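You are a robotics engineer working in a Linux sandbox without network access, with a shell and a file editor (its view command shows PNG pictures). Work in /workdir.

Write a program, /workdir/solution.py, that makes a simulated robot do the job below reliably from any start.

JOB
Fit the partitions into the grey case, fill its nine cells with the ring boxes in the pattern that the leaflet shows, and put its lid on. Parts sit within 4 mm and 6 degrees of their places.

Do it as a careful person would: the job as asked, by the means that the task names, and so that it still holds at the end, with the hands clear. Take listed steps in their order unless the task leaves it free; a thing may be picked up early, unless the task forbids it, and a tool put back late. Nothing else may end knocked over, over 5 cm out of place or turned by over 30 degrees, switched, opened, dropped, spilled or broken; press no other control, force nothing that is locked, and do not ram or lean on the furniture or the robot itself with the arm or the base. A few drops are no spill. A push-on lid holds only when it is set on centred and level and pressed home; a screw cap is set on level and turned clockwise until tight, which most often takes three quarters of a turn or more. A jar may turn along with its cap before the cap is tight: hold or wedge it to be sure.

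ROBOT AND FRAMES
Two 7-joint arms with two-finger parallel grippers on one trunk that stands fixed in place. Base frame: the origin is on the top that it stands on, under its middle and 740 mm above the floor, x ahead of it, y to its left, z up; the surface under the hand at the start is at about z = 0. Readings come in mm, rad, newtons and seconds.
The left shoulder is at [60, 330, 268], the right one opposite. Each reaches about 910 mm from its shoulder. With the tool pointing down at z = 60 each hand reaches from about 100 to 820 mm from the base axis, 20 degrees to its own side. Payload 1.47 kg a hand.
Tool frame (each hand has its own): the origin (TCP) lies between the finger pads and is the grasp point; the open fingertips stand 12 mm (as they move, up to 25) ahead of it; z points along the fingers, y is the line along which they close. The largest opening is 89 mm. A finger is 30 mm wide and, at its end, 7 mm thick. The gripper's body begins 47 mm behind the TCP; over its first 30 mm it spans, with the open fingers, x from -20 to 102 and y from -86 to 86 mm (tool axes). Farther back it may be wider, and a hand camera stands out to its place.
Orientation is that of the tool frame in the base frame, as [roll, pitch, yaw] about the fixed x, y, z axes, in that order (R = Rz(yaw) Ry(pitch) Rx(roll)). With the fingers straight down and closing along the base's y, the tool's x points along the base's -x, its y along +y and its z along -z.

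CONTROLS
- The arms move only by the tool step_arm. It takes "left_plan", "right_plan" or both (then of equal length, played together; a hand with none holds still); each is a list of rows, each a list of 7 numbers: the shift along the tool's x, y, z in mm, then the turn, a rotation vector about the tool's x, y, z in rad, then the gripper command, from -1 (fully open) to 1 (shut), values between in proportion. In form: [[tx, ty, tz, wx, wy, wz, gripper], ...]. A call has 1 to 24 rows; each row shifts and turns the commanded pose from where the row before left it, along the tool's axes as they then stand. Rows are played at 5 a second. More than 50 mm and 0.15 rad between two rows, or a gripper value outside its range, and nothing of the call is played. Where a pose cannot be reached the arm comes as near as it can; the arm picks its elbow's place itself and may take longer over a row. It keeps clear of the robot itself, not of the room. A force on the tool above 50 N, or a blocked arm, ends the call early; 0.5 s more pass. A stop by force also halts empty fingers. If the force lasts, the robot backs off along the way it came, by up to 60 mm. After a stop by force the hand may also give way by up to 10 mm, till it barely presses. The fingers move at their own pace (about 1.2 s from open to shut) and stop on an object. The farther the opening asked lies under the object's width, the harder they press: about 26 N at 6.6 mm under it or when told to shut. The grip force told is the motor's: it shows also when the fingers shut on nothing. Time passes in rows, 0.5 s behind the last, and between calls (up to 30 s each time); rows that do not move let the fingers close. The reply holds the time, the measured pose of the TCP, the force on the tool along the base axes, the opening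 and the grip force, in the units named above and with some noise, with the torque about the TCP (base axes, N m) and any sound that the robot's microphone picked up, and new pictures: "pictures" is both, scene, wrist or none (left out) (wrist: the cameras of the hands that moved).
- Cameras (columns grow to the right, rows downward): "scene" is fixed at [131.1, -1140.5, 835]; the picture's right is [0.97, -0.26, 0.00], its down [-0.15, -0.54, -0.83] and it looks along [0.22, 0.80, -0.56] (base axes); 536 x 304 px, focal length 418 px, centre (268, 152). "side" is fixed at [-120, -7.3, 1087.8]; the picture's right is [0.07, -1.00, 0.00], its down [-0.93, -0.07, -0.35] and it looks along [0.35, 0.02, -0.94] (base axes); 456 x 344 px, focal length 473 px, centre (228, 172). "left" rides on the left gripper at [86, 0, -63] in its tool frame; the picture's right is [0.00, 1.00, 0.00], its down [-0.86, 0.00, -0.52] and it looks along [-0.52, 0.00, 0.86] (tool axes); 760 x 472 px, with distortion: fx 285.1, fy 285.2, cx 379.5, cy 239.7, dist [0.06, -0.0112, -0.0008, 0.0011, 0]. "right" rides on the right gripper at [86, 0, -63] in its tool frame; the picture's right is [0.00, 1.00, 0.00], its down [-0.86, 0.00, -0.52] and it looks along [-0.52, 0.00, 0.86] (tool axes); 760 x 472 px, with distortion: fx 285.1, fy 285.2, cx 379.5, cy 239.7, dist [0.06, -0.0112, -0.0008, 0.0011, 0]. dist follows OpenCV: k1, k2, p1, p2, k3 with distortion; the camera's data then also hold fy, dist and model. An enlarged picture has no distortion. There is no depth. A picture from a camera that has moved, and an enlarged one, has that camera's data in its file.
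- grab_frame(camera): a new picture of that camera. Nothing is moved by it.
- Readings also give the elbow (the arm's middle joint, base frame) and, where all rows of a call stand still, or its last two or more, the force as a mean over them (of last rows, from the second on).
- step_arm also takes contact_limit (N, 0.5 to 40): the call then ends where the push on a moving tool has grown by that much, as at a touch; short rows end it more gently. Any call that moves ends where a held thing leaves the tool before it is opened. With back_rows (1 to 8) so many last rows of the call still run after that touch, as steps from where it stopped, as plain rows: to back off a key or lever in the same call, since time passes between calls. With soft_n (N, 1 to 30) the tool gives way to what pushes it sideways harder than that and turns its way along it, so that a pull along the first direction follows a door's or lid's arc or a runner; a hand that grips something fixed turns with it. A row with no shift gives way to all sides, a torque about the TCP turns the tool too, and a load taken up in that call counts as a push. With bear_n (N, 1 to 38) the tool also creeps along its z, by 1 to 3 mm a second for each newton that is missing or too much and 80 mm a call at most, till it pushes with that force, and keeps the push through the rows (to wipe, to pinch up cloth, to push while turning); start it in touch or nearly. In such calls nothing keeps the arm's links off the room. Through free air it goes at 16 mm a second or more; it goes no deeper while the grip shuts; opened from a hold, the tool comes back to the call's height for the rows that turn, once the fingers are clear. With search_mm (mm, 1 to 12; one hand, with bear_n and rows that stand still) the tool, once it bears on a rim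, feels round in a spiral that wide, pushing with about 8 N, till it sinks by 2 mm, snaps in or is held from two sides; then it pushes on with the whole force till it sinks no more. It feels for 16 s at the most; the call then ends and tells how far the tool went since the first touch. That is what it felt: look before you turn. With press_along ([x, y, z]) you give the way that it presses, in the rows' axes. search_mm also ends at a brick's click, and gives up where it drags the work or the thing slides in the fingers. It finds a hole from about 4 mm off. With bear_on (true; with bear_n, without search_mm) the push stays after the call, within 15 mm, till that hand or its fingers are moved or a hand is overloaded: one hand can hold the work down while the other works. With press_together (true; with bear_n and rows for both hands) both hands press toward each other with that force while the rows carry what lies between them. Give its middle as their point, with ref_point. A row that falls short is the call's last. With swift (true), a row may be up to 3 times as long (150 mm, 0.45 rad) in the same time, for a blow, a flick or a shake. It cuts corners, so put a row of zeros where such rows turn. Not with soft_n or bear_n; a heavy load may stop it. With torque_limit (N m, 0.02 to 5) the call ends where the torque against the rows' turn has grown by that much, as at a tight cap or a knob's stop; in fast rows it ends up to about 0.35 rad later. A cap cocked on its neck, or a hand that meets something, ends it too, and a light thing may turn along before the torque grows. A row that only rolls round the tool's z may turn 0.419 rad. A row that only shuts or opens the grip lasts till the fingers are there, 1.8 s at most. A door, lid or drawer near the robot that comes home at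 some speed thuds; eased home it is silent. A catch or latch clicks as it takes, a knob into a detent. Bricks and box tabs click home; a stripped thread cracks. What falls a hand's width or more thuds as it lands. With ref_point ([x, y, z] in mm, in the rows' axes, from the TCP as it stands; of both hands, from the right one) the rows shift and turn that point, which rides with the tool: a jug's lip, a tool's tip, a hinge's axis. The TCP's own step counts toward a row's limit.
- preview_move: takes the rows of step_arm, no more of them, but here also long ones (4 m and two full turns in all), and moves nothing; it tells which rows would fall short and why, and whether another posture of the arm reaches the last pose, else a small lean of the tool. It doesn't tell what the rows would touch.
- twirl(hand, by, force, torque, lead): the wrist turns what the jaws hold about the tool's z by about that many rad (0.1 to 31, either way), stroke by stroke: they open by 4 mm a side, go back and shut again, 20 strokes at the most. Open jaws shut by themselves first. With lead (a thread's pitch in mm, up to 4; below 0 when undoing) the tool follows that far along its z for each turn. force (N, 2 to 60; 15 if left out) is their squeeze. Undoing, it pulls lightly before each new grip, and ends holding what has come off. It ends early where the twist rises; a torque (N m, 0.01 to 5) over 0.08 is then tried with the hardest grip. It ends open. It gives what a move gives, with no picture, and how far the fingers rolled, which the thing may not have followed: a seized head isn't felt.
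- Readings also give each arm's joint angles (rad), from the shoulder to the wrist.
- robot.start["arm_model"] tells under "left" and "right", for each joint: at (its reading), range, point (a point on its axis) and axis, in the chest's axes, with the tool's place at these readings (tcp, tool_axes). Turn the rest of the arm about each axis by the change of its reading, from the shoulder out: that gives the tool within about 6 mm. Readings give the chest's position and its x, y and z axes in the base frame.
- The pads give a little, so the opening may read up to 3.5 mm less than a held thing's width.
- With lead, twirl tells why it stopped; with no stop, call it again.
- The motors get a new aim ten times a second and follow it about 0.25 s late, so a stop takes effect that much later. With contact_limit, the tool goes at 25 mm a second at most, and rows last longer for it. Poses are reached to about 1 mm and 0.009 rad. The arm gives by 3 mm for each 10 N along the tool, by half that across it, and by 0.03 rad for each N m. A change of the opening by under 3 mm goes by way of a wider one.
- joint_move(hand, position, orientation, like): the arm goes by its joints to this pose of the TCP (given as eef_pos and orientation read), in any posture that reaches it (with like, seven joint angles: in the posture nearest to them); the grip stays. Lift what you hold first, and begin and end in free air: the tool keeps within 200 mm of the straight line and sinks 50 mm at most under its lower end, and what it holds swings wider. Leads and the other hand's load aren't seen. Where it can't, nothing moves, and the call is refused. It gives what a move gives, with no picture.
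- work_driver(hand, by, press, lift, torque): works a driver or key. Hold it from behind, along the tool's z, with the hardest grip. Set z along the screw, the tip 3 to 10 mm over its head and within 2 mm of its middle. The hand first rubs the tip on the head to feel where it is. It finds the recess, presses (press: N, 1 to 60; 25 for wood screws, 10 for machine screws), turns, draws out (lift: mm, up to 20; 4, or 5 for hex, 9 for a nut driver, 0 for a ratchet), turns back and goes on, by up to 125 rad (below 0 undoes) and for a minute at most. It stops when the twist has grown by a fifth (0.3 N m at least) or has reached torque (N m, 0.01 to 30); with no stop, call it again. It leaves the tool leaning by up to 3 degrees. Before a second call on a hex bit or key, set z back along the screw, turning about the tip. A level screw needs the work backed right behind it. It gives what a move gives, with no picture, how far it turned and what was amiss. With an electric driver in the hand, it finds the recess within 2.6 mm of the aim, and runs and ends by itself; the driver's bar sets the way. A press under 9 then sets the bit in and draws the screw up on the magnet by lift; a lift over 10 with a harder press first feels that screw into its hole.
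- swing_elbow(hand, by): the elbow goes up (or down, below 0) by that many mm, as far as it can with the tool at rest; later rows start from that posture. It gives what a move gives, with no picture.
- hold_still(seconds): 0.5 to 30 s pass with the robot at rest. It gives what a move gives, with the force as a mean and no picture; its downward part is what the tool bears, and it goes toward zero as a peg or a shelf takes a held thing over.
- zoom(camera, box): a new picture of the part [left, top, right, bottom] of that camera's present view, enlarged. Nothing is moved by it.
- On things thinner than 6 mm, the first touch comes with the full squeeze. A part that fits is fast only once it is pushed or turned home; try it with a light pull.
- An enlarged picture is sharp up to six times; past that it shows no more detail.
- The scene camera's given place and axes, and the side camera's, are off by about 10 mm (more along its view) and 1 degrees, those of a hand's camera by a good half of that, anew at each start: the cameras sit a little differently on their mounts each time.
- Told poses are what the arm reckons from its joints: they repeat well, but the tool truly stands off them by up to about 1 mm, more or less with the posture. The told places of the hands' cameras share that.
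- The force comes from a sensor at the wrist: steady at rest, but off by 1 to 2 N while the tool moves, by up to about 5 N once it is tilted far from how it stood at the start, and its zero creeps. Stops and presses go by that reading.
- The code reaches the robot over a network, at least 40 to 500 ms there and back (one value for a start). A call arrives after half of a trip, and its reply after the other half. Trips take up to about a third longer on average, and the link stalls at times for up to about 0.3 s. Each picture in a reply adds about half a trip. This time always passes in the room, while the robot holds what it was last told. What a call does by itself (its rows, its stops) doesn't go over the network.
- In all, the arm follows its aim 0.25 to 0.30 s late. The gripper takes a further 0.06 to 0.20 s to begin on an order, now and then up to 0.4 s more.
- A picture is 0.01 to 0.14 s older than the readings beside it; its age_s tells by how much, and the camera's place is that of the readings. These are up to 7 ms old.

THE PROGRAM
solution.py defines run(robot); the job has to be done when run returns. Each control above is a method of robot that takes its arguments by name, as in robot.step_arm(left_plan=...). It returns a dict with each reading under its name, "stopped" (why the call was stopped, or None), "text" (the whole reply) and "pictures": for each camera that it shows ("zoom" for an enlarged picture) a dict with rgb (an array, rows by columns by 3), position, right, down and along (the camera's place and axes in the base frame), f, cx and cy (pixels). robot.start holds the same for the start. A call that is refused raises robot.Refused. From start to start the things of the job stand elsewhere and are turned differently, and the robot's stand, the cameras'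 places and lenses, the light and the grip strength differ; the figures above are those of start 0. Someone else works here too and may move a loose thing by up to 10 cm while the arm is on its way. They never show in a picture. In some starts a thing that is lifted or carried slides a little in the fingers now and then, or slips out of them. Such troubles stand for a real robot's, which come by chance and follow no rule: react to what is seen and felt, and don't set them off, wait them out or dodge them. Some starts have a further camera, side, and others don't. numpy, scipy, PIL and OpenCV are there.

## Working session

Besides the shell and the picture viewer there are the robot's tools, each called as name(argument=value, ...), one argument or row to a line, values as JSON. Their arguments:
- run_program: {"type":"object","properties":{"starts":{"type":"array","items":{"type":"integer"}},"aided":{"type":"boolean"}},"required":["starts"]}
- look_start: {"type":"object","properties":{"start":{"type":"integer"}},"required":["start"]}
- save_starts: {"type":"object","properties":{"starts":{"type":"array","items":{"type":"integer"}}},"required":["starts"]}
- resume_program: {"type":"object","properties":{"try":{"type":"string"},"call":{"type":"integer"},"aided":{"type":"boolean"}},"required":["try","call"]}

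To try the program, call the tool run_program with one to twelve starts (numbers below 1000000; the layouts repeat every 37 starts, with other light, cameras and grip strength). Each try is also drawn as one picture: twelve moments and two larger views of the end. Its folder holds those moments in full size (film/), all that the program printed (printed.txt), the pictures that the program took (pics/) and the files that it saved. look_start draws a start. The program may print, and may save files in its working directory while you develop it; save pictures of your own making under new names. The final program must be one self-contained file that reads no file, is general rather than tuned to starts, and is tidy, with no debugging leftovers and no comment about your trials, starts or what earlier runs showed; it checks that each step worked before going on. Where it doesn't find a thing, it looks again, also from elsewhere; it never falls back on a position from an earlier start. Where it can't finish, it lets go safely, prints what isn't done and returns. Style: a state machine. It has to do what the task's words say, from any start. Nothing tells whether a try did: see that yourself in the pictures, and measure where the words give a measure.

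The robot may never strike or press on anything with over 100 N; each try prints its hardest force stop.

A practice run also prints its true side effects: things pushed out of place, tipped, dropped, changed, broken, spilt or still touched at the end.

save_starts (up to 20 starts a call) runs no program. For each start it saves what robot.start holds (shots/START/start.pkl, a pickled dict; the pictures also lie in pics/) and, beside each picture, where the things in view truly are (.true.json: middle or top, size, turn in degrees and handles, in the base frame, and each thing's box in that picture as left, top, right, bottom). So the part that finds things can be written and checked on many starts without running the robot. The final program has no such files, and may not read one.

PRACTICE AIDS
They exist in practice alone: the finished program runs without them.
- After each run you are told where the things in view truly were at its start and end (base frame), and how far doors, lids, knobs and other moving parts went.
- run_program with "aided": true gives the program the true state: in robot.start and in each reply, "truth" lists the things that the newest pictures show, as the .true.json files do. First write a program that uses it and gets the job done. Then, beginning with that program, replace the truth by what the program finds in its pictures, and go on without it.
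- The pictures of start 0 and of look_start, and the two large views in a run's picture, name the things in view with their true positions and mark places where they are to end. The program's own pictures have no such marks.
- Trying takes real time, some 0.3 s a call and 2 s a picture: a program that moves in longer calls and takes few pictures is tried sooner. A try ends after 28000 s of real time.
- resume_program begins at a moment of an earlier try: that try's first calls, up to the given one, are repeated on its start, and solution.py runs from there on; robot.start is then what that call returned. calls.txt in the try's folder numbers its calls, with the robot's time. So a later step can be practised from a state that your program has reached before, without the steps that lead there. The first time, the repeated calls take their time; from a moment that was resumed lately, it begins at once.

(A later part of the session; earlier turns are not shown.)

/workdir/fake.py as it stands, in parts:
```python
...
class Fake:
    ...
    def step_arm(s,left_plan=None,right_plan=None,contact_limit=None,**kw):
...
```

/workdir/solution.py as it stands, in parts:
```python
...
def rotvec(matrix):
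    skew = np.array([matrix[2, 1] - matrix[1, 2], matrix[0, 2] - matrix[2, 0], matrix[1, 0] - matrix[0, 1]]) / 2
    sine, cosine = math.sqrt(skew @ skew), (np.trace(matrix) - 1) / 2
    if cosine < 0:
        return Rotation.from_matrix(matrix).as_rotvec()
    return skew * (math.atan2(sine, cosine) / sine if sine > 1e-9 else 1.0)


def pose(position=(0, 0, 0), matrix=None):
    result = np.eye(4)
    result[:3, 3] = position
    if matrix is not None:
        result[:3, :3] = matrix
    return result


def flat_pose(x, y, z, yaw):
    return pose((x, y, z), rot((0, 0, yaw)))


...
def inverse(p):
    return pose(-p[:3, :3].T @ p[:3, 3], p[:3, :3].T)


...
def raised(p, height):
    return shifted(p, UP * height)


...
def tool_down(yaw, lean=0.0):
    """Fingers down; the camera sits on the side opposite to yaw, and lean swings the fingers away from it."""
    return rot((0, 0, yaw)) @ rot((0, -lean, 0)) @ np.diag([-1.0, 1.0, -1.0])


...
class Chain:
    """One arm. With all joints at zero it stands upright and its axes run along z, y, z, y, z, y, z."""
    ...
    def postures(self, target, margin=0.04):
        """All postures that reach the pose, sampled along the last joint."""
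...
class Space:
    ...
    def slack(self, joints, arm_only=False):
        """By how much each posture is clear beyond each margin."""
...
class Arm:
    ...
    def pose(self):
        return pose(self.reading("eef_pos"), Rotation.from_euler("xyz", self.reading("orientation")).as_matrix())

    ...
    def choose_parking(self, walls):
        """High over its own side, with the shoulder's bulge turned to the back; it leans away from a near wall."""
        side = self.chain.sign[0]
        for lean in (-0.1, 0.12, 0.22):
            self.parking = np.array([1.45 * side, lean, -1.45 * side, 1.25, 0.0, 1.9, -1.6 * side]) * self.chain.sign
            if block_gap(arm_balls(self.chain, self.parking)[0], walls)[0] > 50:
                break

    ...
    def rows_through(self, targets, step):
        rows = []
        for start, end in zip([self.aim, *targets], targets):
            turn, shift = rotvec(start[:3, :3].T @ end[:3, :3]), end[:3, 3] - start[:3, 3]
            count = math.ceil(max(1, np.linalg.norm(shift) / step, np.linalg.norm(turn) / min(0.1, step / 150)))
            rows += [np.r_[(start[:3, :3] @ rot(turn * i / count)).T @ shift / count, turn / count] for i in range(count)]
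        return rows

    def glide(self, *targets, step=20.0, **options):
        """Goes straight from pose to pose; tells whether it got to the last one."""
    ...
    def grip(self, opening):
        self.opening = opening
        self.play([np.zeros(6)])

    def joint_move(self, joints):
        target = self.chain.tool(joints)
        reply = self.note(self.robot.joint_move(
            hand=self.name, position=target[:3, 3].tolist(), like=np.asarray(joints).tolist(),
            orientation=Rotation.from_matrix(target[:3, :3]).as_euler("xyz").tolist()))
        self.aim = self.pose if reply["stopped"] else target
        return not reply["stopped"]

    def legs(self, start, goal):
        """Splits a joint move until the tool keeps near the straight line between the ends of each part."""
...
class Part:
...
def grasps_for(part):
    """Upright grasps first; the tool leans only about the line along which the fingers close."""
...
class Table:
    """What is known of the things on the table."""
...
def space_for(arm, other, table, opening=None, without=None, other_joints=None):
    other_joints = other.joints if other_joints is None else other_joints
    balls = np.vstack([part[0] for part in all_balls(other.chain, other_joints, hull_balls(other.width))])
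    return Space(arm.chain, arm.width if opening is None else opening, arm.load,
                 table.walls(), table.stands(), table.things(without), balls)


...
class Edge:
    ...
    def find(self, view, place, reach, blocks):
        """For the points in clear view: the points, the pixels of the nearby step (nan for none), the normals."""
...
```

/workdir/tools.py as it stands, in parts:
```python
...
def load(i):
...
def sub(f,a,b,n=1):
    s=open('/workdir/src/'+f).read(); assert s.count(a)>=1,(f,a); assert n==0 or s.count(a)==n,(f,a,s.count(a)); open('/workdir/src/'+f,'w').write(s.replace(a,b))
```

View /workdir/runs/021_start150/film.png

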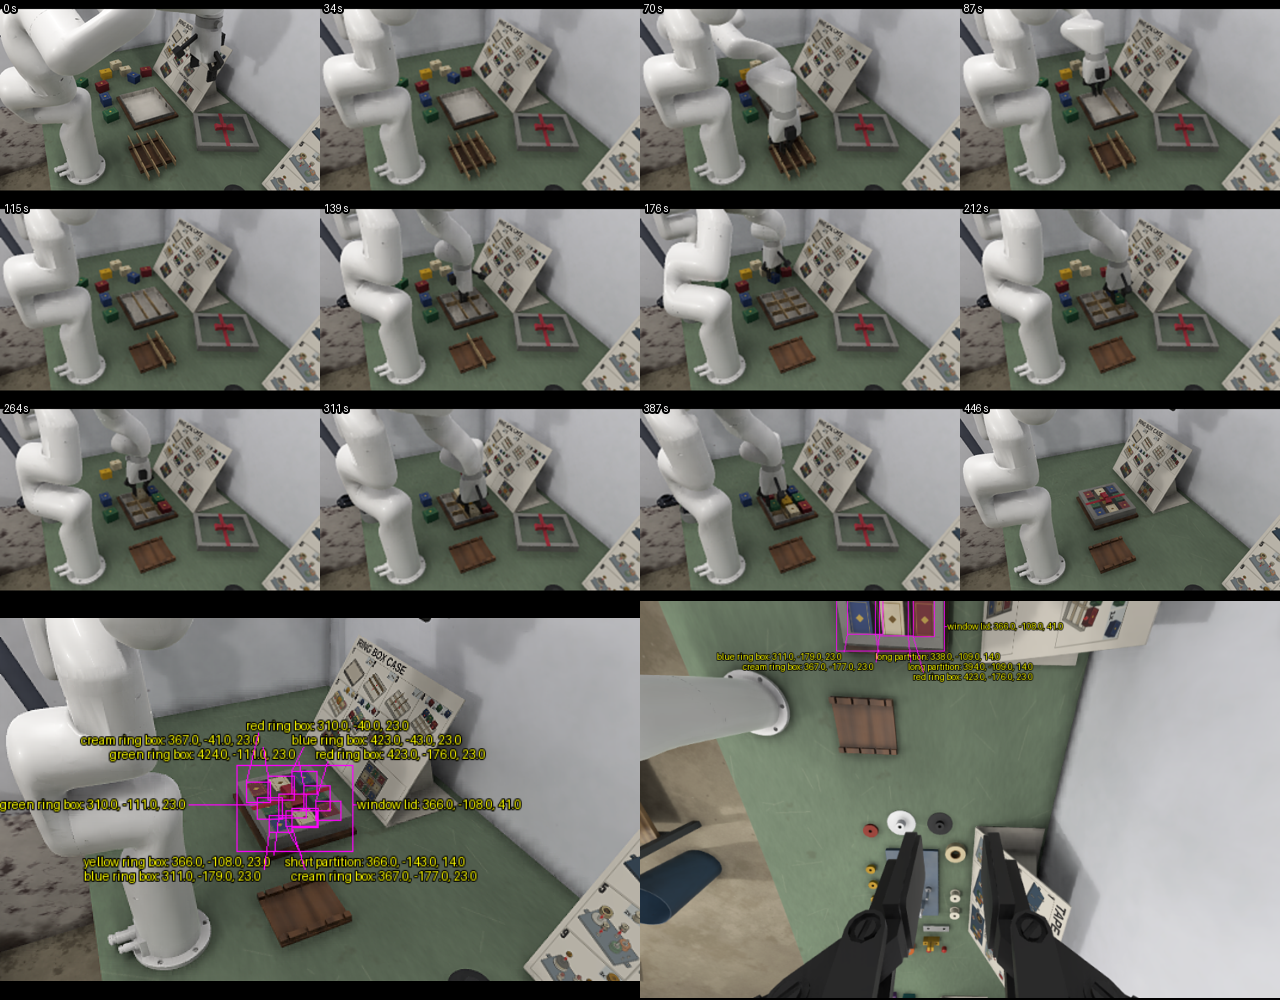

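```bash
cd /workdir && cp solution.py tmp/final_v17.py && cat mkexp.sh; cat src/[a-l]_*.py > solution.py && cat >> solution.py <<'E'

def run(robot):
    np.set_printoptions(precision=2, suppress=True, linewidth=200)
    s = robot.start
    print([k for k in s])
    rd = dict(s)
    class A(Arm):
        def __init__(self, robot, name, readings):
            self.robot, self.name, self.readings = robot, name, readings
            self.chain = Chain(MODEL[name], CHEST)
            self.opening = 56
            self.aim = self.pose
    arm = A(robot, "right", rd)
    print("pose", arm.pose, arm.joints, "left", rd["left_joint angles"])
    tgt = raised(arm.pose, -75)
    rows = [list(map(float, r)) + [-0.26] for r in arm.rows_through([tgt], 10)]
    print(robot.preview_move(right_plan=rows)["text"])
    r = robot.step_arm(right_plan=rows, contact_limit=6)
    print(r["text"])
E
python - <<'E'
import pickle
s=pickle.load(open('/workdir/shots/12/start.pkl','rb'))
open('/workdir/solution.py','a').write(f"\nMODEL={s['arm_model']!r}\nCHEST={list(s['chest position'])!r}\n")
E
tail -c 300 solution.py
```

```text
cat > solution.py <<F
import numpy as np
def run(robot):
    s=robot.start
    h='left' if s['left_eef_pos'][2]<100 else 'right'
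    def show(tag):
        r=robot.grab_frame(camera=h)
        print(tag,[(x['name'][:6],x['centre'],x['yaw']) for x in r['truth'] if 'ring box' in x['name'] and x['name'][:3] in('yel','gre')])
    G=lambda w:1-2*w/88.8
    for rows in $1:
        r=robot.step_arm(**{h+'_plan':[[0,y,z,0,0,0,G(w)] for y,z,w in rows]}); print(rows,r['t'],r[h+'_grip_width'],r[h+'_grip_force'],r[h+'_eef_pos'],r[h+'_contact_force'])
        show('')
F
 0.6104], [0.8614, 0.4631, -0.2086], [-0.4736, 0.8807, -0.0006], [0.0013, -0.0001, -1.0]], 'slides': [False, False, False, False, False, False, False], 'tcp': [550.0, -330.5, -25.0], 'tool_axes': [[-1.0, -0.0016, -0.0013], [-0.0016, 1.0, -0.0001], [0.0013, -0.0001, -1.0]]}}
CHEST=[-0.0, 0.1, 268.0]
```

resume_program(
  try="016_start86",
  call=158,
)

```text
start 86: the program ran to its end; ended at 330 s after 2 calls; force stops 0; side effects: none; picture: runs/022_start86/film.png
truly, at the start (base frame, mm): long partition middle [229.0, -365.0, 17.0], turned -90.0 degrees; short partition middle [297.0, -365.0, 17.0], turned -90.0 degrees; long partition middle [263.0, -365.0, 17.0], turned -90.0 degrees; short partition middle [330.0, -357.0, 17.0], turned -90.0 degrees; red ring box middle [224.0, 170.0, 20.0], turned 179.0 degrees; green ring box middle [440.0, 251.0, 20.0], turned -159.0 degrees; blue ring box middle [265.0, 52.0, 20.0], turned -164.0 degrees; cream ring box middle [356.0, 181.0, 20.0], turned -145.0 degrees; yellow ring box middle [345.0, 95.0, 20.0], turned 8.0 degrees; cream ring box middle [121.0, 243.0, 20.0], turned -179.0 degrees; blue ring box middle [122.0, -44.0, 20.0], turned -61.0 degrees; green ring box middle [206.0, -146.0, 20.0], turned -134.0 degrees; red ring box middle [399.0,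 326.0, 20.0], turned 81.0 degrees; window lid middle [530.0, -424.0, 24.0], turned -63.0 degrees; case leaflet middle [588.0, -36.0, 133.0], turned -84.0 degrees; trade case middle [365.0, -110.0, 13.0], turned -90.0 degrees
truly, at the end (base frame, mm): long partition middle [336.0, -111.0, 14.0], turned -90.0 degrees; short partition middle [364.0, -145.0, 14.0], turned 0.0 degrees; long partition middle [392.0, -111.0, 14.0], turned -90.0 degrees; short partition middle [364.0, -77.0, 14.0], turned 0.0 degrees; red ring box middle [420.0, -179.0, 23.0], turned 90.0 degrees; green ring box middle [420.0, -112.0, 23.0], turned 90.0 degrees; blue ring box middle [420.0, -43.0, 23.0], turned 90.0 degrees; cream ring box middle [364.0, -44.0, 23.0], turned -90.0 degrees; yellow ring box middle [364.0, -113.0, 23.0], turned -90.0 degrees; cream ring box middle [121.0, 243.0, 20.0], turned -179.0 degrees; blue ring box middle [122.0, -44.0, 20.0], turned -61.0 degrees; green ring box middle [206.0, -146.0, 20.0], turned -134.0 degrees; red ring box middle [399.0, 326.0, 20.0], turned 81.0 degrees; window lid middle [530.0, -424.0, 24.0], turned -63.0 degrees; trade case middle [365.0, -111.0, 13.0], turned -90.0 degrees
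['stopped', 'text', 't', 'left_eef_pos', 'left_orientation', 'left_contact_force', 'left_wrist_torque', 'left_grip_width', 'left_grip_force', 'left_joint angles', 'left_elbow', 'right_eef_pos', 'right_orientation', 'right_contact_force', 'right_wrist_torque', 'right_grip_width', 'right_grip_force', 'right_joint angles', 'right_elbow', 'chest position', 'chest axes', 'taken', 'pictures', 'arm_model']
pose [[  0.9    0.02  -0.43 129.1 ]
 [  0.02  -1.    -0.01 242.4 ]
 [ -0.43   0.    -0.9  129.  ]
 [  0.     0.     0.     1.  ]] [1.2  0.56 0.13 1.59 0.4  1.16 1.09] left [1.396, 0.07, -1.339, 1.255, -0.054, 1.897, -1.555]
right hand would fall short: row 3, 4, 5, 6, 7, 8 (row 3: the arm would meet the robot's body; short by 8.0 mm and 0.0 rad; no clear posture reaches the last pose from here)
t: 330.4
left_eef_pos: [490.0, 303.5, 487.2]
left_orientation: [3.119, 0.121, -1.597]
left_contact_force: [-0.3, -0.3, -0.5]
left_wrist_torque: [0.06, -0.02, 0.0]
left_grip_width: 8.1
left_grip_force: 0.1
left_joint angles: [1.396, 0.07, -1.339, 1.255, -0.054, 1.897, -1.555]
left_elbow: [116.0, 307.0, 558.9]
right_eef_pos: [129.4, 242.2, 108.9]
right_orientation: [3.136, 0.45, 0.019]
right_contact_force: [0.7, 0.2, -0.4]
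right_wrist_torque: [-0.03, 0.13, 0.01]
right_grip_width: 56.0
right_grip_force: 0.1
right_joint angles: [1.194, 0.586, 0.129, 1.611, 0.4, 1.119, 1.079]
right_elbow: [129.0, -137.0, 483.0]
right hand out of reach, approached as far as the arm can: row 3 (row 3: the arm would meet the robot's body; short by 8.0 mm and 0.0 rad)
right joints allow a turn about the tool's z of: [0.0, 0.0]
chest position: [-0.1, 0.1, 268.0]
chest axes: [[1.0, 0.0, 0.0], [0.0, 1.0, 0.0], [0.0, 0.0, 1.0]]
```

```bash
cd /workdir && cat src/[a-l]_*.py > solution.py && cat >> solution.py <<'E'

def run(robot):
    import pickle
    np.set_printoptions(precision=2, suppress=True, linewidth=200)
    rd = dict(robot.start)
    class A(Arm):
        def __init__(self, robot, name, readings):
            self.robot, self.name, self.readings = robot, name, readings
            self.chain = Chain(robot.start["arm_model"][name], robot.start["chest position"])
            self.opening = 56
            self.aim = self.pose
            self.load = np.zeros((0, 4))
    arms = [A(robot, n, rd) for n in ("right", "left")]
    for a in arms:
        a.choose_parking([])
    arms[0].glide(raised(arms[0].aim, 120))
    for leg in arms[0].legs(arms[0].joints, arms[0].parking):
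        arms[0].joint_move(leg)
    part = Part("box", flat_pose(121.5, 242.5, 20, math.radians(1.4)), "cream")
    table = Table(); table.reach = np.array([740., 485.])
    out = []
    for arm, other in (arms, arms[::-1]):
        for g in grasps_for(part):
            if g.opening - g.width != 8 : continue
            pick = part.pose @ g.local
            if abs(arm.opening - g.opening) > .1 or abs(arm.width - g.opening) > 2: arm.grip(g.opening)
            rel = inverse(arm.pose) @ pick
            row = list(map(float, np.r_[rel[:3, 3], rotvec(rel[:3, :3])])) + [1 - 2 * g.opening / 88.8]
            r = robot.preview_move(**{arm.name + "_plan": [row]})
            sp = space_for(arm, other, table, g.opening, part, other.parking)
            Q = arm.chain.postures(pick)
            sl = sp.slack(Q, True) if len(Q) else None
            best = None if sl is None else sl[np.argmax((sl - (0, 0, 0, -14, 0)).min(1))]
            out.append(f"{arm.name} w{g.width} z{g.local[2,3]:.0f} x {pick[:3,0]} slack {best} :: {r['text'][r['text'].find('short by'):]}")
    print([k for k in r])
    open("out.txt", "w").write("\n".join(out))
E
```

```text
(no output)
```

resume_program(
  try="016_start86",
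  call=158,
)

```text
start 86: the program ran to its end; ended at 433 s after 171 calls; force stops 0; side effects: none; picture: runs/023_start86/film.png
truly, at the start (base frame, mm): long partition middle [229.0, -365.0, 17.0], turned -90.0 degrees; short partition middle [297.0, -365.0, 17.0], turned -90.0 degrees; long partition middle [263.0, -365.0, 17.0], turned -90.0 degrees; short partition middle [330.0, -357.0, 17.0], turned -90.0 degrees; red ring box middle [224.0, 170.0, 20.0], turned 179.0 degrees; green ring box middle [440.0, 251.0, 20.0], turned -159.0 degrees; blue ring box middle [265.0, 52.0, 20.0], turned -164.0 degrees; cream ring box middle [356.0, 181.0, 20.0], turned -145.0 degrees; yellow ring box middle [345.0, 95.0, 20.0], turned 8.0 degrees; cream ring box middle [121.0, 243.0, 20.0], turned -179.0 degrees; blue ring box middle [122.0, -44.0, 20.0], turned -61.0 degrees; green ring box middle [206.0, -146.0, 20.0], turned -134.0 degrees; red ring box middle [399.0, 326.0, 20.0], turned 81.0 degrees; window lid middle [530.0, -424.0, 24.0], turned -63.0 degrees; case leaflet middle [588.0, -36.0, 133.0], turned -84.0 degrees; trade case middle [365.0, -110.0, 13.0], turned -90.0 degrees
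truly, at the end (base frame, mm): long partition middle [336.0, -111.0, 14.0], turned -90.0 degrees; short partition middle [364.0, -145.0, 14.0], turned 0.0 degrees; long partition middle [392.0, -111.0, 14.0], turned -90.0 degrees; short partition middle [364.0, -77.0, 14.0], turned 0.0 degrees; red ring box middle [420.0, -179.0, 23.0], turned 90.0 degrees; green ring box middle [420.0, -112.0, 23.0], turned 90.0 degrees; blue ring box middle [420.0, -43.0, 23.0], turned 90.0 degrees; cream ring box middle [364.0, -44.0, 23.0], turned -90.0 degrees; yellow ring box middle [364.0, -113.0, 23.0], turned -90.0 degrees; cream ring box middle [121.0, 243.0, 20.0], turned -179.0 degrees; blue ring box middle [122.0, -44.0, 20.0], turned -61.0 degrees; green ring box middle [206.0, -146.0, 20.0], turned -134.0 degrees; red ring box middle [399.0, 326.0, 20.0], turned 81.0 degrees; window lid middle [530.0, -424.0, 24.0], turned -63.0 degrees
['stopped', 'text', 'left hand would fall short', 'pictures']
```

```bash
cd /workdir && cat runs/023_start86/out.txt | cut -c1-260
```

```text
right w40.0 z30 x [-1.   -0.02  0.  ] slack [122.52  81.31  14.36 -35.95 975.  ] :: short by 21.0 mm and 0.035 rad; no clear posture reaches the last pose from here)
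right w40.0 z38 x [-1.   -0.02  0.  ] slack [122.52  89.61   5.94 -37.49 975.  ] :: short by 21.0 mm and 0.035 rad; no clear posture reaches the last pose from here)
right w54.0 z28 x [ 0.02 -1.    0.  ] slack [166.5   79.4  116.19 -20.96 975.  ] :: short by 16.0 mm and 0.052 rad; no clear posture reaches the last pose from here; it does with the tool turned by [0.0, 0.262, 0.0] rad about the base axes)
right w54.0 z36 x [ 0.02 -1.    0.  ] slack [166.5   -0.   117.64 -22.43 975.  ] :: short by 16.0 mm and 0.052 rad; no clear posture reaches the last pose from here; it does with the tool turned by [0.0, 0.262, 0.0] rad about the base axes)
right w40.0 z32 x [-0.97 -0.02  0.24] slack [122.07   7.99 146.98 -17.07 975.  ] :: short by 11.0 mm and 0.017 rad; no clear posture reaches the last pose from here)
right w40.0 z41 x [-0.97 -0.02  0.24] slack [122.07  87.72 147.85 -17.59 975.  ] :: short by 9.0 mm and 0.017 rad; no clear posture reaches the last pose from here)
right w54.0 z31 x [ 0.02 -0.97  0.24] slack [ 99.38  77.59 140.15 -50.44 975.  ] :: short by 53.0 mm and 0.209 rad; no clear posture reaches the last pose from here)
right w54.0 z39 x [ 0.02 -0.97  0.24] slack [ 99.38  29.06 106.03 -51.37 975.  ] :: short by 52.0 mm and 0.209 rad; no clear posture reaches the last pose from here)
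right w40.0 z32 x [-0.97 -0.02 -0.24] slack [ 59.47  79.4  -28.13 -54.71 975.  ] :: short by 35.0 mm and 0.07 rad; no clear posture reaches the last pose from here)
right w40.0 z41 x [-0.97 -0.02 -0.24] slack [122.97 -19.76  87.63 -56.76 975.  ] :: short by 35.0 mm and 0.07 rad; no clear posture reaches the last pose from here)
right w54.0 z31 x [ 0.02 -0.97 -0.24] slack [192.73  77.54  99.1   -5.97 975.  ] :: h
right w54.0 z39 x [ 0.02 -0.97 -0.24] slack [192.73  85.85  99.73  -2.94 975.  ] :: h
right w40.0 z34 x [-0.9  -0.02  0.44] slack [121.7   69.11  51.19  -9.55 975.  ] :: short by 6.0 mm and 0.017 rad; no clear posture reaches the last pose from here)
right w40.0 z42 x [-0.9  -0.02  0.44] slack [121.7   77.41  96.49 -10.33 975.  ] :: short by 6.0 mm and 0.017 rad; no clear posture reaches the last pose from here)
right w54.0 z32 x [ 0.02 -0.9   0.44] slack [ 44.8   24.91  12.68 -65.74 975.  ] :: short by 74.0 mm and 0.297 rad; no clear posture reaches the last pose from here)
right w54.0 z40 x [ 0.02 -0.9   0.44] slack [ 44.8   35.29  28.24 -68.37 975.  ] :: short by 73.0 mm and 0.279 rad; no clear posture reaches the last pose from here)
right w40.0 z34 x [-0.9  -0.02 -0.44] slack [123.33  69.11 122.65 -60.44 975.  ] :: short by 44.0 mm and 0.087 rad; no clear posture reaches the last pose from here)
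right w40.0 z42 x [-0.9  -0.02 -0.44] slack [123.33 -18.81  61.95 -63.63 975.  ] :: short by 44.0 mm and 0.087 rad; no clear posture reaches the last pose from here)
right w54.0 z32 x [ 0.02 -0.9  -0.44] slack [193.54  67.41  90.71  -4.5  975.  ] :: h
right w54.0 z40 x [ 0.02 -0.9  -0.44] slack [193.54  75.71  90.31  -1.34 975.  ] :: h
right w40.0 z34 x [-0.81 -0.02  0.59] slack [121.43  54.69  28.98  -7.79 975.  ] :: short by 6.0 mm and 0.017 rad; no clear posture reaches the last pose from here)
right w40.0 z42 x [-0.81 -0.02  0.59] slack [121.43  62.99  64.99  -4.28 975.  ] :: short by 6.0 mm and 0.017 rad; no clear posture reaches the last pose from here)
right w54.0 z32 x [ 0.02 -0.81  0.59] slack None :: short by 88.0 mm and 0.332 rad; no clear posture reaches the last pose from here)
right w54.0 z40 x [ 0.02 -0.81  0.59] slack None :: short by 89.0 mm and 0.332 rad; no clear posture reaches the last pose from here)
right w40.0 z34 x [-0.81 -0.02 -0.59] slack [123.61 -26.1   36.53 -64.61 975.  ] :: short by 50.0 mm and 0.105 rad; no clear posture reaches the last pose from here)
right w40.0 z42 x [-0.81 -0.02 -0.59] slack [123.61 -10.67  52.31 -67.86 975.  ] :: short by 50.0 mm and 0.105 rad; no clear posture reaches the last pose from here)
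right w54.0 z32 x [ 0.02 -0.81 -0.59] slack [194.15  53.09  35.09  -3.49 975.  ] :: short by 49.0 mm and 0.192 rad; another posture of the arm reaches the last pose)
right w54.0 z40 x [ 0.02 -0.81 -0.59] slack [194.15  61.38  87.84  -0.25 975.  ] :: short by 53.0 mm and 0.209 rad; another posture of the arm reaches the last pose)
right w40.0 z30 x [1.   0.02 0.  ] slack [122.52  -9.72 137.16 -35.95 975.  ] :: short by 27.0 mm and 0.052 rad; no clear posture reaches the last pose from here)
right w40.0 z38 x [1.   0.02 0.  ] slack [122.52  -7.53 138.03 -37.49 975.  ] :: short by 27.0 mm and 0.052 rad; no clear posture reaches the last pose from here)
right w54.0 z28 x [-0.02  1.    0.  ] slack [ 96.53  79.4   15.53 -42.48 975.  ] :: short by 55.0 mm and 0.0 rad; no clear posture reaches the last pose from here; it does with the tool turned by [-0.017, 0.524, 0.0] rad about the base axes)
right w54.0 z36 x [-0.02  1.    0.  ] slack [ 96.53  40.02 173.17 -41.82 975.  ] :: short by 53.0 mm and 0.0 rad; no clear posture reaches the last pose from here; it does with the tool turned by [-0.017, 0.524, 0.0] rad about the base axes)
right w40.0 z32 x [0.97 0.02 0.24] slack [122.97   8.32 128.78 -54.71 975.  ] :: short by 41.0 mm and 0.07 rad; no clear posture reaches the last pose from here)
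right w40.0 z41 x [0.97 0.02 0.24] slack [122.97  27.26 129.73 -56.76 975.  ] :: short by 41.0 mm and 0.07 rad; no clear posture reaches the last pose from here)
right w54.0 z31 x [-0.02  0.97  0.24] slack [120.14  77.59 144.82 -33.14 975.  ] :: short by 33.0 mm and 0.0 rad; no clear posture reaches the last pose from here; it does with the tool turned by [-0.017, 0.506, 0.122] rad about the base axes)
right w54.0 z39 x [-0.02  0.97  0.24] slack [120.14  85.89 147.06 -34.   975.  ] :: short by 32.0 mm and 0.0 rad; no clear posture reaches the last pose from here; it does with the tool turned by [-0.017, 0.506, 0.122] rad about the base axes)
right w40.0 z32 x [ 0.97  0.02 -0.24] slack [122.07  79.44  41.37 -17.07 975.  ] :: short by 12.0 mm and 0.017 rad; no clear posture reaches the last pose from here)
right w40.0 z41 x [ 0.97  0.02 -0.24] slack [122.07  87.73  60.14 -17.59 975.  ] :: short by 9.0 mm and 0.017 rad; no clear posture reaches the last pose from here)
right w54.0 z31 x [-0.02  0.97 -0.24] slack [ 78.02  33.84 118.82 -50.44 975.  ] :: short by 64.0 mm and 0.017 rad; no clear posture reaches the last pose from here)
right w54.0 z39 x [-0.02  0.97 -0.24] slack [ 78.02  36.1  116.67 -51.37 975.  ] :: short by 64.0 mm and 0.017 rad; no clear posture reaches the last pose from here)
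right w40.0 z34 x [0.9  0.02 0.44] slack [123.33 -20.97  63.65 -60.44 975.  ] :: short by 49.0 mm and 0.087 rad; no clear posture reaches the last pose from here)
right w40.0 z42 x [0.9  0.02 0.44] slack [ 25.84  77.35 -10.8  -63.63 975.  ] :: short by 49.0 mm and 0.087 rad; no clear posture reaches the last pose from here)
right w54.0 z32 x [-0.02  0.9   0.44] slack [143.39  67.41 107.29 -23.   975.  ] :: short by 12.0 mm and 0.0 rad; no clear posture reaches the last pose from here; it does with the tool turned by [0.0, 0.227, 0.122] rad about the base axes)
right w54.0 z40 x [-0.02  0.9   0.44] slack [143.39  75.65  16.91 -24.1  975.  ] :: short by 14.0 mm and 0.0 rad; no clear posture reaches the last pose from here; it does with the tool turned by [0.0, 0.227, 0.122] rad about the base axes)
right w40.0 z34 x [ 0.9   0.02 -0.44] slack [121.7   69.11  68.57  -8.8  975.  ] :: short by 6.0 mm and 0.017 rad; no clear posture reaches the last pose from here)
right w40.0 z42 x [ 0.9   0.02 -0.44] slack [121.7   77.38 156.18  -5.36 975.  ] :: short by 6.0 mm and 0.017 rad; no clear posture reaches the last pose from here)
right w54.0 z32 x [-0.02  0.9  -0.44] slack [ 44.8   28.02  21.93 -65.74 975.  ] :: short by 86.0 mm and 0.052 rad; no clear posture reaches the last pose from here)
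right w54.0 z40 x [-0.02  0.9  -0.44] slack [ 44.8   75.71  28.91 -68.37 975.  ] :: short by 84.0 mm and 0.052 rad; no clear posture reaches the last pose from here)
right w40.0 z34 x [0.81 0.02 0.59] slack [123.61 -13.14  52.85 -64.61 975.  ] :: short by 52.0 mm and 0.105 rad; no clear posture reaches the last pose from here)
right w40.0 z42 x [0.81 0.02 0.59] slack [123.61 -14.53  47.43 -67.86 975.  ] :: short by 52.0 mm and 0.105 rad; no clear posture reaches the last pose from here)
right w54.0 z32 x [-0.02  0.81  0.59] slack [164.12  53.07 104.17  -9.31 975.  ] :: h
right w54.0 z40 x [-0.02  0.81  0.59] slack [164.12  61.4   34.22  -9.63 975.  ] :: h
right w40.0 z34 x [ 0.81  0.02 -0.59] slack [121.43  54.65 162.2   -7.79 975.  ] :: short by 6.0 mm and 0.017 rad; no clear posture reaches the last pose from here)
right w40.0 z42 x [ 0.81  0.02 -0.59] slack [121.43  62.98 112.27  -4.28 975.  ] :: short by 6.0 mm and 0.017 rad; no clear posture reaches the last pose from here)
right w54.0 z32 x [-0.02  0.81 -0.59] slack None :: short by 107.0 mm and 0.087 rad; no clear posture reaches the last pose from here)
right w54.0 z40 x [-0.02  0.81 -0.59] slack None :: short by 110.0 mm and 0.105 rad; no clear posture reaches the last pose from here)
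left w40.0 z30 x [-1.   -0.02  0.  ] slack [-20.91  81.3  129.79 -35.95 975.  ] :: short by 73.0 mm and 0.192 rad; no clear posture reaches the last pose from here)
left w40.0 z38 x [-1.   -0.02  0.  ] slack [ -6.15  89.6  138.03 -37.49 975.  ] :: short by 66.0 mm and 0.175 rad; no clear posture reaches the last pose from here)
left w54.0 z28 x [ 0.02 -1.    0.  ] slack [ -2.01  79.39 116.19 -20.96 975.  ] :: short by 72.0 mm and 0.017 rad; no clear posture reaches the last pose from here; it does with the tool turned by [0.0, 0.262, 0.0] rad about the base axes)
left w54.0 z36 x [ 0.02 -1.    0.  ] slack [ -5.49  87.69 117.64 -22.43 975.  ] :: short by 66.0 mm and 0.017 rad; no clear posture reaches the last pose from here; it does with the tool turned by [0.0, 0.262, 0.0] rad about the base axes)
left w40.0 z32 x [-0.97 -0.02  0.24] slack [  8.58  79.39 146.98 -17.07 975.  ] :: short by 14.0 mm and 0.035 rad; no clear posture reaches the last pose from here)
left w40.0 z41 x [-0.97 -0.02  0.24] slack [ 12.31  87.69 147.85 -17.59 975.  ] :: short by 18.0 mm and 0.052 rad; no clear posture reaches the last pose from here)
left w54.0 z31 x [ 0.02 -0.97  0.24] slack None :: short by 100.0 mm and 0.07 rad; no clear posture reaches the last pose from here)
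left w54.0 z39 x [ 0.02 -0.97  0.24] slack None :: short by 94.0 mm and 0.07 rad; no clear posture reaches the last pose from here)
left w40.0 z32 x [-0.97 -0.02 -0.24] slack [-10.12  79.4  107.85 -54.71 975.  ] :: short by 103.0 mm and 0.279 rad; no clear posture reaches the last pose from here)
left w40.0 z41 x [-0.97 -0.02 -0.24] slack [ -7.15  87.69 116.53 -56.76 975.  ] :: short by 96.0 mm and 0.244 rad; no clear posture reaches the last pose from here)
left w54.0 z31 x [ 0.02 -0.97 -0.24] slack [ 65.43  77.54  89.89  -5.97 975.  ] :: h
left w54.0 z39 x [ 0.02 -0.97 -0.24] slack [ 58.33  85.84  93.16  -2.94 975.  ] :: h
left w40.0 z34 x [-0.9  -0.02  0.44] slack [ 70.08  69.04 155.45  -9.55 975.  ] :: short by 16.0 mm and 0.052 rad; no clear posture reaches the last pose from here)
left w40.0 z42 x [-0.9  -0.02  0.44] slack [ 40.67  77.34 156.18 -10.33 975.  ] :: short by 16.0 mm and 0.052 rad; no clear posture reaches the last pose from here)
left w54.0 z32 x [ 0.02 -0.9   0.44] slack None :: short by 112.0 mm and 0.122 rad; no clear posture reaches the last pose from here)
left w54.0 z40 x [ 0.02 -0.9   0.44] slack None :: short by 106.0 mm and 0.122 rad; no clear posture reaches the last pose from here)
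left w40.0 z34 x [-0.9  -0.02 -0.44] slack [ 38.61  69.04 117.65 -60.44 975.  ] :: short by 131.0 mm and 0.349 rad; no clear posture reaches the last pose from here)
left w40.0 z42 x [-0.9  -0.02 -0.44] slack [ 61.06  77.34 123.51 -63.63 975.  ] :: short by 126.0 mm and 0.349 rad; no clear posture reaches the last pose from here)
left w54.0 z32 x [ 0.02 -0.9  -0.44] slack [ 80.01  67.32  62.07  -4.5  975.  ] :: h
left w54.0 z40 x [ 0.02 -0.9  -0.44] slack [103.91  75.63  90.31  -1.34 975.  ] :: h
left w40.0 z34 x [-0.81 -0.02  0.59] slack [ 55.22  54.59 162.2   -7.79 975.  ] :: short by 13.0 mm and 0.035 rad; no clear posture reaches the last pose from here)
left w40.0 z42 x [-0.81 -0.02  0.59] slack [ 59.5   62.89 162.73  -4.28 975.  ] :: short by 13.0 mm and 0.035 rad; no clear posture reaches the last pose from here)
left w54.0 z32 x [ 0.02 -0.81  0.59] slack [-82.76  53.04 183.08 -82.91 975.  ] :: short by 116.0 mm and 0.157 rad; no clear posture reaches the last pose from here)
left w54.0 z40 x [ 0.02 -0.81  0.59] slack [-71.44  61.34 185.49 -78.14 975.  ] :: short by 115.0 mm and 0.157 rad; no clear posture reaches the last pose from here)
left w40.0 z34 x [-0.81 -0.02 -0.59] slack [ -0.33  54.59 118.5  -64.61 975.  ] :: short by 152.0 mm and 0.419 rad; no clear posture reaches the last pose from here)
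left w40.0 z42 x [-0.81 -0.02 -0.59] slack [  1.42  62.89 119.15 -67.86 975.  ] :: short by 146.0 mm and 0.401 rad; no clear posture reaches the last pose from here)
left w54.0 z32 x [ 0.02 -0.81 -0.59] slack [107.07  53.04  31.12  -3.49 975.  ] :: h
left w54.0 z40 x [ 0.02 -0.81 -0.59] slack [ 18.01  61.43  87.84  -0.25 975.  ] :: h
left w40.0 z30 x [1.   0.02 0.  ] slack [-21.27  81.3  129.58 -35.95 975.  ] :: short by 70.0 mm and 0.192 rad; no clear posture reaches the last pose from here)
left w40.0 z38 x [1.   0.02 0.  ] slack [  2.9   89.6  138.03 -37.49 975.  ] :: short by 63.0 mm and 0.175 rad; no clear posture reaches the last pose from here)
left w54.0 z28 x [-0.02  1.    0.  ] slack [-18.65  79.39 129.38 -42.48 975.  ] :: short by 172.0 mm and 0.925 rad; no clear posture reaches the last pose from here; it does with the tool turned by [-0.017, 0.524, 0.0] rad about the base axes)
left w54.0 z36 x [-0.02  1.    0.  ] slack [ -0.19  87.69 173.17 -41.82 975.  ] :: short by 171.0 mm and 0.925 rad; no clear posture reaches the last pose from here; it does with the tool turned by [-0.017, 0.524, 0.0] rad about the base axes)
left w40.0 z32 x [0.97 0.02 0.24] slack [-13.67  79.4  107.08 -54.71 975.  ] :: short by 113.0 mm and 0.332 rad; no clear posture reaches the last pose from here)
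left w40.0 z41 x [0.97 0.02 0.24] slack [-17.82  87.72 103.61 -56.76 975.  ] :: short by 111.0 mm and 0.332 rad; no clear posture reaches the last pose from here)
left w54.0 z31 x [-0.02  0.97  0.24] slack [ 65.8   77.54  90.26 -33.14 975.  ] :: short by 75.0 mm and 0.401 rad; no clear posture reaches the last pose from here; it does with the tool turned by [0.175, 0.192, 0.052] rad about the base axes)
left w54.0 z39 x [-0.02  0.97  0.24] slack [ 44.62  85.84  83.85 -34.   975.  ] :: short by 131.0 mm and 0.716 rad; no clear posture reaches the last pose from here; it does with the tool turned by [0.175, 0.192, 0.052] rad about the base axes)
left w40.0 z32 x [ 0.97  0.02 -0.24] slack [ 33.05  79.39 104.46 -17.07 975.  ] :: short by 13.0 mm and 0.035 rad; no clear posture reaches the last pose from here)
left w40.0 z41 x [ 0.97  0.02 -0.24] slack [ 30.33  87.69 147.85 -17.59 975.  ] :: short by 15.0 mm and 0.035 rad; no clear posture reaches the last pose from here)
left w54.0 z31 x [-0.02  0.97 -0.24] slack None :: short by 198.0 mm and 1.065 rad; no clear posture reaches the last pose from here)
left w54.0 z39 x [-0.02  0.97 -0.24] slack None :: short by 196.0 mm and 1.065 rad; no clear posture reaches the last pose from here)
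left w40.0 z34 x [0.9  0.02 0.44] slack [ 46.28  69.04 122.65 -60.44 975.  ] :: short by 148.0 mm and 0.436 rad; no clear posture reaches the last pose from here)
left w40.0 z42 x [0.9  0.02 0.44] slack [ 16.56  77.34 105.62 -63.63 975.  ] :: short by 149.0 mm and 0.436 rad; no clear posture reaches the last pose from here)
left w54.0 z32 x [-0.02  0.9   0.44] slack [ 73.37  67.34  62.84 -23.   975.  ] :: short by 22.0 mm and 0.122 rad; no clear posture reaches the last pose from here; it does with the tool turned by [0.0, 0.227, 0.122] rad about the base axes)
left w54.0 z40 x [-0.02  0.9   0.44] slack [  1.4   75.62  50.08 -24.1  975.  ] :: short by 15.0 mm and 0.087 rad; no clear posture reaches the last pose from here; it does with the tool turned by [0.0, 0.227, 0.122] rad about the base axes)
left w40.0 z34 x [ 0.9   0.02 -0.44] slack [ 87.14  69.04 155.45  -8.8  975.  ] :: short by 15.0 mm and 0.035 rad; no clear posture reaches the last pose from here)
left w40.0 z42 x [ 0.9   0.02 -0.44] slack [ 33.85  77.34 156.18  -5.36 975.  ] :: short by 15.0 mm and 0.035 rad; no clear posture reaches the last pose from here)
left w54.0 z32 x [-0.02  0.9  -0.44] slack None :: short by 213.0 mm and 1.152 rad; no clear posture reaches the last pose from here)
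left w54.0 z40 x [-0.02  0.9  -0.44] slack None :: short by 211.0 mm and 1.152 rad; no clear posture reaches the last pose from here)
left w40.0 z34 x [0.81 0.02 0.59] slack [ 77.38  54.59  61.55 -64.61 975.  ] :: short by 178.0 mm and 0.541 rad; no clear posture reaches the last pose from here)
left w40.0 z42 x [0.81 0.02 0.59] slack [ 78.2   62.89  69.87 -67.86 975.  ] :: short by 171.0 mm and 0.524 rad; no clear posture reaches the last pose from here)
left w54.0 z32 x [-0.02  0.81  0.59] slack [103.49  53.05  28.66  -9.31 975.  ] :: h
left w54.0 z40 x [-0.02  0.81  0.59] slack [100.39  61.35  28.63  -9.63 975.  ] :: h
left w40.0 z34 x [ 0.81  0.02 -0.59] slack [ 17.03  54.67  31.57  -7.79 975.  ] :: short by 13.0 mm and 0.035 rad; no clear posture reaches the last pose from here)
left w40.0 z42 x [ 0.81  0.02 -0.59] slack [ 96.59  62.89 162.73  -4.28 975.  ] :: short by 13.0 mm and 0.035 rad; no clear posture reaches the last pose from here)
left w54.0 z32 x [-0.02  0.81 -0.59] slack [-81.52  53.04 185.95 -82.91 975.  ] :: short by 188.0 mm and 1.012 rad; no clear posture reaches the last pose from here)
left w54.0 z40 x [-0.02  0.81 -0.59] slack [-91.29  61.34 186.64 -88.78 975.  ] :: short by 184.0 mm and 1.012 rad; no clear posture reaches the last pose from here)
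```

```bash
cd /workdir && cat src/[a-l]_*.py > solution.py && cat >> solution.py <<'E'

def run(robot):
    import pickle
    rd = dict(robot.start)
    class A(Arm):
        def __init__(self, robot, name, readings):
            self.robot, self.name, self.readings = robot, name, readings
            self.chain = Chain(robot.start["arm_model"][name], robot.start["chest position"])
            self.opening = 56
            self.aim = self.pose
            self.load = np.zeros((0, 4))
    arms = [A(robot, n, rd) for n in ("right", "left")]
    for a in arms:
        a.choose_parking([])
    arms[0].glide(raised(arms[0].aim, 120))
    for leg in arms[0].legs(arms[0].joints, arms[0].parking):
        arms[0].joint_move(leg)
    table = Table(); table.reach = np.array([1740., 1485.])
    out = []
    dice = np.random.default_rng(0)
    for arm, other in (arms, arms[::-1]):
        for opening in (14, 48, 70):
            arm.grip(opening)
            sp = space_for(arm, other, table, opening, None, other.joints)
            n = 0
            while n < 110:
                base = (60, 330) if n % 3 else (60, -330)
                r, az = dice.uniform(85, 210), dice.uniform(-1.9, 1.0) * np.sign(base[1])
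                pick = pose((base[0] + r * math.cos(az), base[1] + r * math.sin(az), dice.uniform(25, 110)), tool_down(dice.uniform(0, 6.29), math.radians(dice.choice([0, 0, 14, -14, 26, -26, 36, -36]))))
                if n % 10 == 9:
                    pick[:2, 3] = dice.uniform(60, 170), dice.uniform(-130, 130)
                Q = arm.chain.postures(pick)[::4]
                if not len(Q): continue
                sl = sp.slack(Q, True)
                k = np.argmax((sl - (0, -60, 0, -14, 0)).min(1))
                if not -24 < min(sl[k, 3], sl[k, 2] - 5) < 8: continue
                n += 1
                rel = inverse(arm.pose) @ pick
                row = list(map(float, np.r_[rel[:3, 3], rotvec(rel[:3, :3])])) + [1 - 2 * opening / 88.8]
                rep = robot.preview_move(**{arm.name + "_plan": [row]})
                out.append(dict(arm=arm.name, opening=opening, pick=pick, text=rep["text"], slack=sl[k], q=Q[k], other=other.joints, own=arm.joints))
    pickle.dump((out, robot.start["arm_model"], robot.start["chest position"]), open("guard.pkl", "wb"))
E
```

```text
(no output)
```

resume_program(
  try="016_start86",
  call=158,
)

```text
start 86: the program ran to its end; ended at 484 s after 669 calls; force stops 0; side effects: none; picture: runs/024_start86/film.png
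truly, at the start (base frame, mm): long partition middle [229.0, -365.0, 17.0], turned -90.0 degrees; short partition middle [297.0, -365.0, 17.0], turned -90.0 degrees; long partition middle [263.0, -365.0, 17.0], turned -90.0 degrees; short partition middle [330.0, -357.0, 17.0], turned -90.0 degrees; red ring box middle [224.0, 170.0, 20.0], turned 179.0 degrees; green ring box middle [440.0, 251.0, 20.0], turned -159.0 degrees; blue ring box middle [265.0, 52.0, 20.0], turned -164.0 degrees; cream ring box middle [356.0, 181.0, 20.0], turned -145.0 degrees; yellow ring box middle [345.0, 95.0, 20.0], turned 8.0 degrees; cream ring box middle [121.0, 243.0, 20.0], turned -179.0 degrees; blue ring box middle [122.0, -44.0, 20.0], turned -61.0 degrees; green ring box middle [206.0, -146.0, 20.0], turned -134.0 degrees; red ring box middle [399.0, 326.0, 20.0], turned 81.0 degrees; window lid middle [530.0, -424.0, 24.0], turned -63.0 degrees; case leaflet middle [588.0, -36.0, 133.0], turned -84.0 degrees; trade case middle [365.0, -110.0, 13.0], turned -90.0 degrees
truly, at the end (base frame, mm): long partition middle [336.0, -111.0, 14.0], turned -90.0 degrees; short partition middle [364.0, -145.0, 14.0], turned 0.0 degrees; long partition middle [392.0, -111.0, 14.0], turned -90.0 degrees; short partition middle [364.0, -77.0, 14.0], turned 0.0 degrees; red ring box middle [420.0, -179.0, 23.0], turned 90.0 degrees; green ring box middle [420.0, -112.0, 23.0], turned 90.0 degrees; blue ring box middle [420.0, -43.0, 23.0], turned 90.0 degrees; cream ring box middle [364.0, -44.0, 23.0], turned -90.0 degrees; yellow ring box middle [364.0, -113.0, 23.0], turned -90.0 degrees; cream ring box middle [121.0, 243.0, 20.0], turned -179.0 degrees; blue ring box middle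 [122.0, -44.0, 20.0], turned -61.0 degrees; green ring box middle [206.0, -146.0, 20.0], turned -134.0 degrees; red ring box middle [399.0, 326.0, 20.0], turned 81.0 degrees; window lid middle [530.0, -424.0, 24.0], turned -63.0 degrees
```

```bash
cd /workdir && cat > t_guard.py <<'E'
from dev import *
out,model,chest=pickle.load(open('runs/024_start86/guard.pkl','rb'))
import collections
print(collections.Counter(__import__('re').sub(r'[-\d.]+','#',o['text']) for o in out))
ok=np.array(['no clear posture' not in o['text'] for o in out]); s=np.array([o['slack'] for o in out]); op=np.array([o['opening'] for o in out])
post=s[:,2]-5<s[:,3]
for name,m,col in (('arms',~post,3),('post',post,2)):
  for w in (14,48,70):
    print(name,w,[f"{lo}:{ok[m&(op==w)&(s[:,col]>=lo)&(s[:,col]<lo+4)].sum()}/{(m&(op==w)&(s[:,col]>=lo)&(s[:,col]<lo+4)).sum()}" for lo in range(-24,13,4)])
E
python t_guard.py
```

```text
Counter({'every row is in reach': 352, 'left hand would fall short: row # (row #: joint #, # at its end (# is at the shoulder); short by # mm and # rad; another posture of the arm reaches the last pose)': 46, "right hand would fall short: row # (row #: the arm would meet the robot's body; short by # mm and # rad; no clear posture reaches the last pose from here; it does with the tool turned by [#, #, #] rad about the base axes)": 40, "left hand would fall short: row # (row #: the arm would meet the robot's body; short by # mm and # rad; no clear posture reaches the last pose from here; it does with the tool turned by [#, #, #] rad about the base axes)": 36, "right hand would fall short: row # (row #: the arm would meet the robot's body; short by # mm and # rad; no clear posture reaches the last pose from here)": 28, 'right hand would fall short: row # (row #: joint #, # at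 its end (# is at the shoulder); short by # mm and # rad; another posture of the arm reaches the last pose)': 28, "left hand would fall short: row # (row #: the arm would meet the robot's body; short by # mm and # rad; another posture of the arm reaches the last pose)": 26, "left hand would fall short: row # (row #: the arm would meet the robot's body; short by # mm and # rad; no clear posture reaches the last pose from here)": 25, 'left hand would fall short: row # (row #: joint #, # at its end (# is at the shoulder); short by # mm and # rad; no clear posture reaches the last pose from here; it does with the tool turned by [#, #, #] rad about the base axes)': 16, 'right hand would fall short: row # (row #: the arm would meet the other arm; short by # mm and # rad; no clear posture reaches the last pose from here; it does with the tool turned by [#, #, #] rad about the base axes)': 14, "right hand would fall short: row # (row #: the arm would meet the robot's body; short by # mm and # rad; another posture of the arm reaches the last pose)": 13, 'right hand would fall short: row # (row #: joint #, # at its end (# is at the shoulder); short by # mm and # rad; no clear posture reaches the last pose from here; it does with the tool turned by [#, #, #] rad about the base axes)': 11, 'left hand would fall short: row # (row #: the arm would meet the other arm; short by # mm and # rad; no clear posture reaches the last pose from here; it does with the tool turned by [#, #, #] rad about the base axes)': 6, 'right hand would fall short: row # (row #: joint # at its end (# is at the shoulder); short by # mm and # rad; no clear posture reaches the last pose from here; it does with the tool turned by [#, #, #] rad about the base axes)': 3, 'left hand would fall short: row # (row #: joint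 # at its end (# is at the shoulder); short by # mm and # rad; no clear posture reaches the last pose from here; it does with the tool turned by [#, #, #] rad about the base axes)': 3, 'left hand would fall short: row # (row #: joint # at its end (# is at the shoulder); short by # mm and # rad; another posture of the arm reaches the last pose)': 3, 'right hand would fall short: row # (row #: the arm would meet the other arm; short by # mm and # rad; no clear posture reaches the last pose from here)': 2, 'right hand would fall short: row # (row #: joint # at its end (# is at the shoulder); short by # mm and # rad; another posture of the arm reaches the last pose)': 2, 'right hand would fall short: row # (row #: joint #, # at its end (# is at the shoulder); short by # mm and # rad; no clear posture reaches the last pose from here)': 2, 'right hand would fall short: row # (row #: the arm would meet the other arm; short by # mm and # rad; another posture of the arm reaches the last pose)': 1, 'left hand would fall short: row # (row #: joint #, # at its end (# is at the shoulder); short by # mm and # rad; no clear posture reaches the last pose from here)': 1, 'left hand would fall short: row # (row #: the arm would meet the other arm; short by # mm and # rad; no clear posture reaches the last pose from here)': 1, 'left hand would fall short: row # (row #: joint #, #, # at its end (# is at the shoulder); short by # mm and # rad; another posture of the arm reaches the last pose)': 1})
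arms 14 ['-24:13/29', '-20:11/21', '-16:15/25', '-12:18/21', '-8:19/20', '-4:23/23', '0:18/19', '4:21/23', '8:0/0', '12:0/0']
arms 48 ['-24:2/18', '-20:7/21', '-16:11/26', '-12:14/20', '-8:23/26', '-4:26/28', '0:20/22', '4:18/21', '8:0/0', '12:0/0']
arms 70 ['-24:0/17', '-20:3/24', '-16:12/28', '-12:9/19', '-8:21/27', '-4:20/22', '0:24/25', '4:23/25', '8:0/0', '12:0/0']
post 14 ['-24:0/0', '-20:1/1', '-16:1/1', '-12:5/5', '-8:2/3', '-4:5/5', '0:7/7', '4:8/9', '8:7/7', '12:1/1']
post 48 ['-24:0/0', '-20:0/1', '-16:3/7', '-12:4/5', '-8:5/5', '-4:4/4', '0:7/7', '4:5/5', '8:3/3', '12:1/1']
post 70 ['-24:0/0', '-20:2/2', '-16:2/2', '-12:3/4', '-8:3/3', '-4:4/4', '0:4/4', '4:4/4', '8:9/9', '12:1/1']
```

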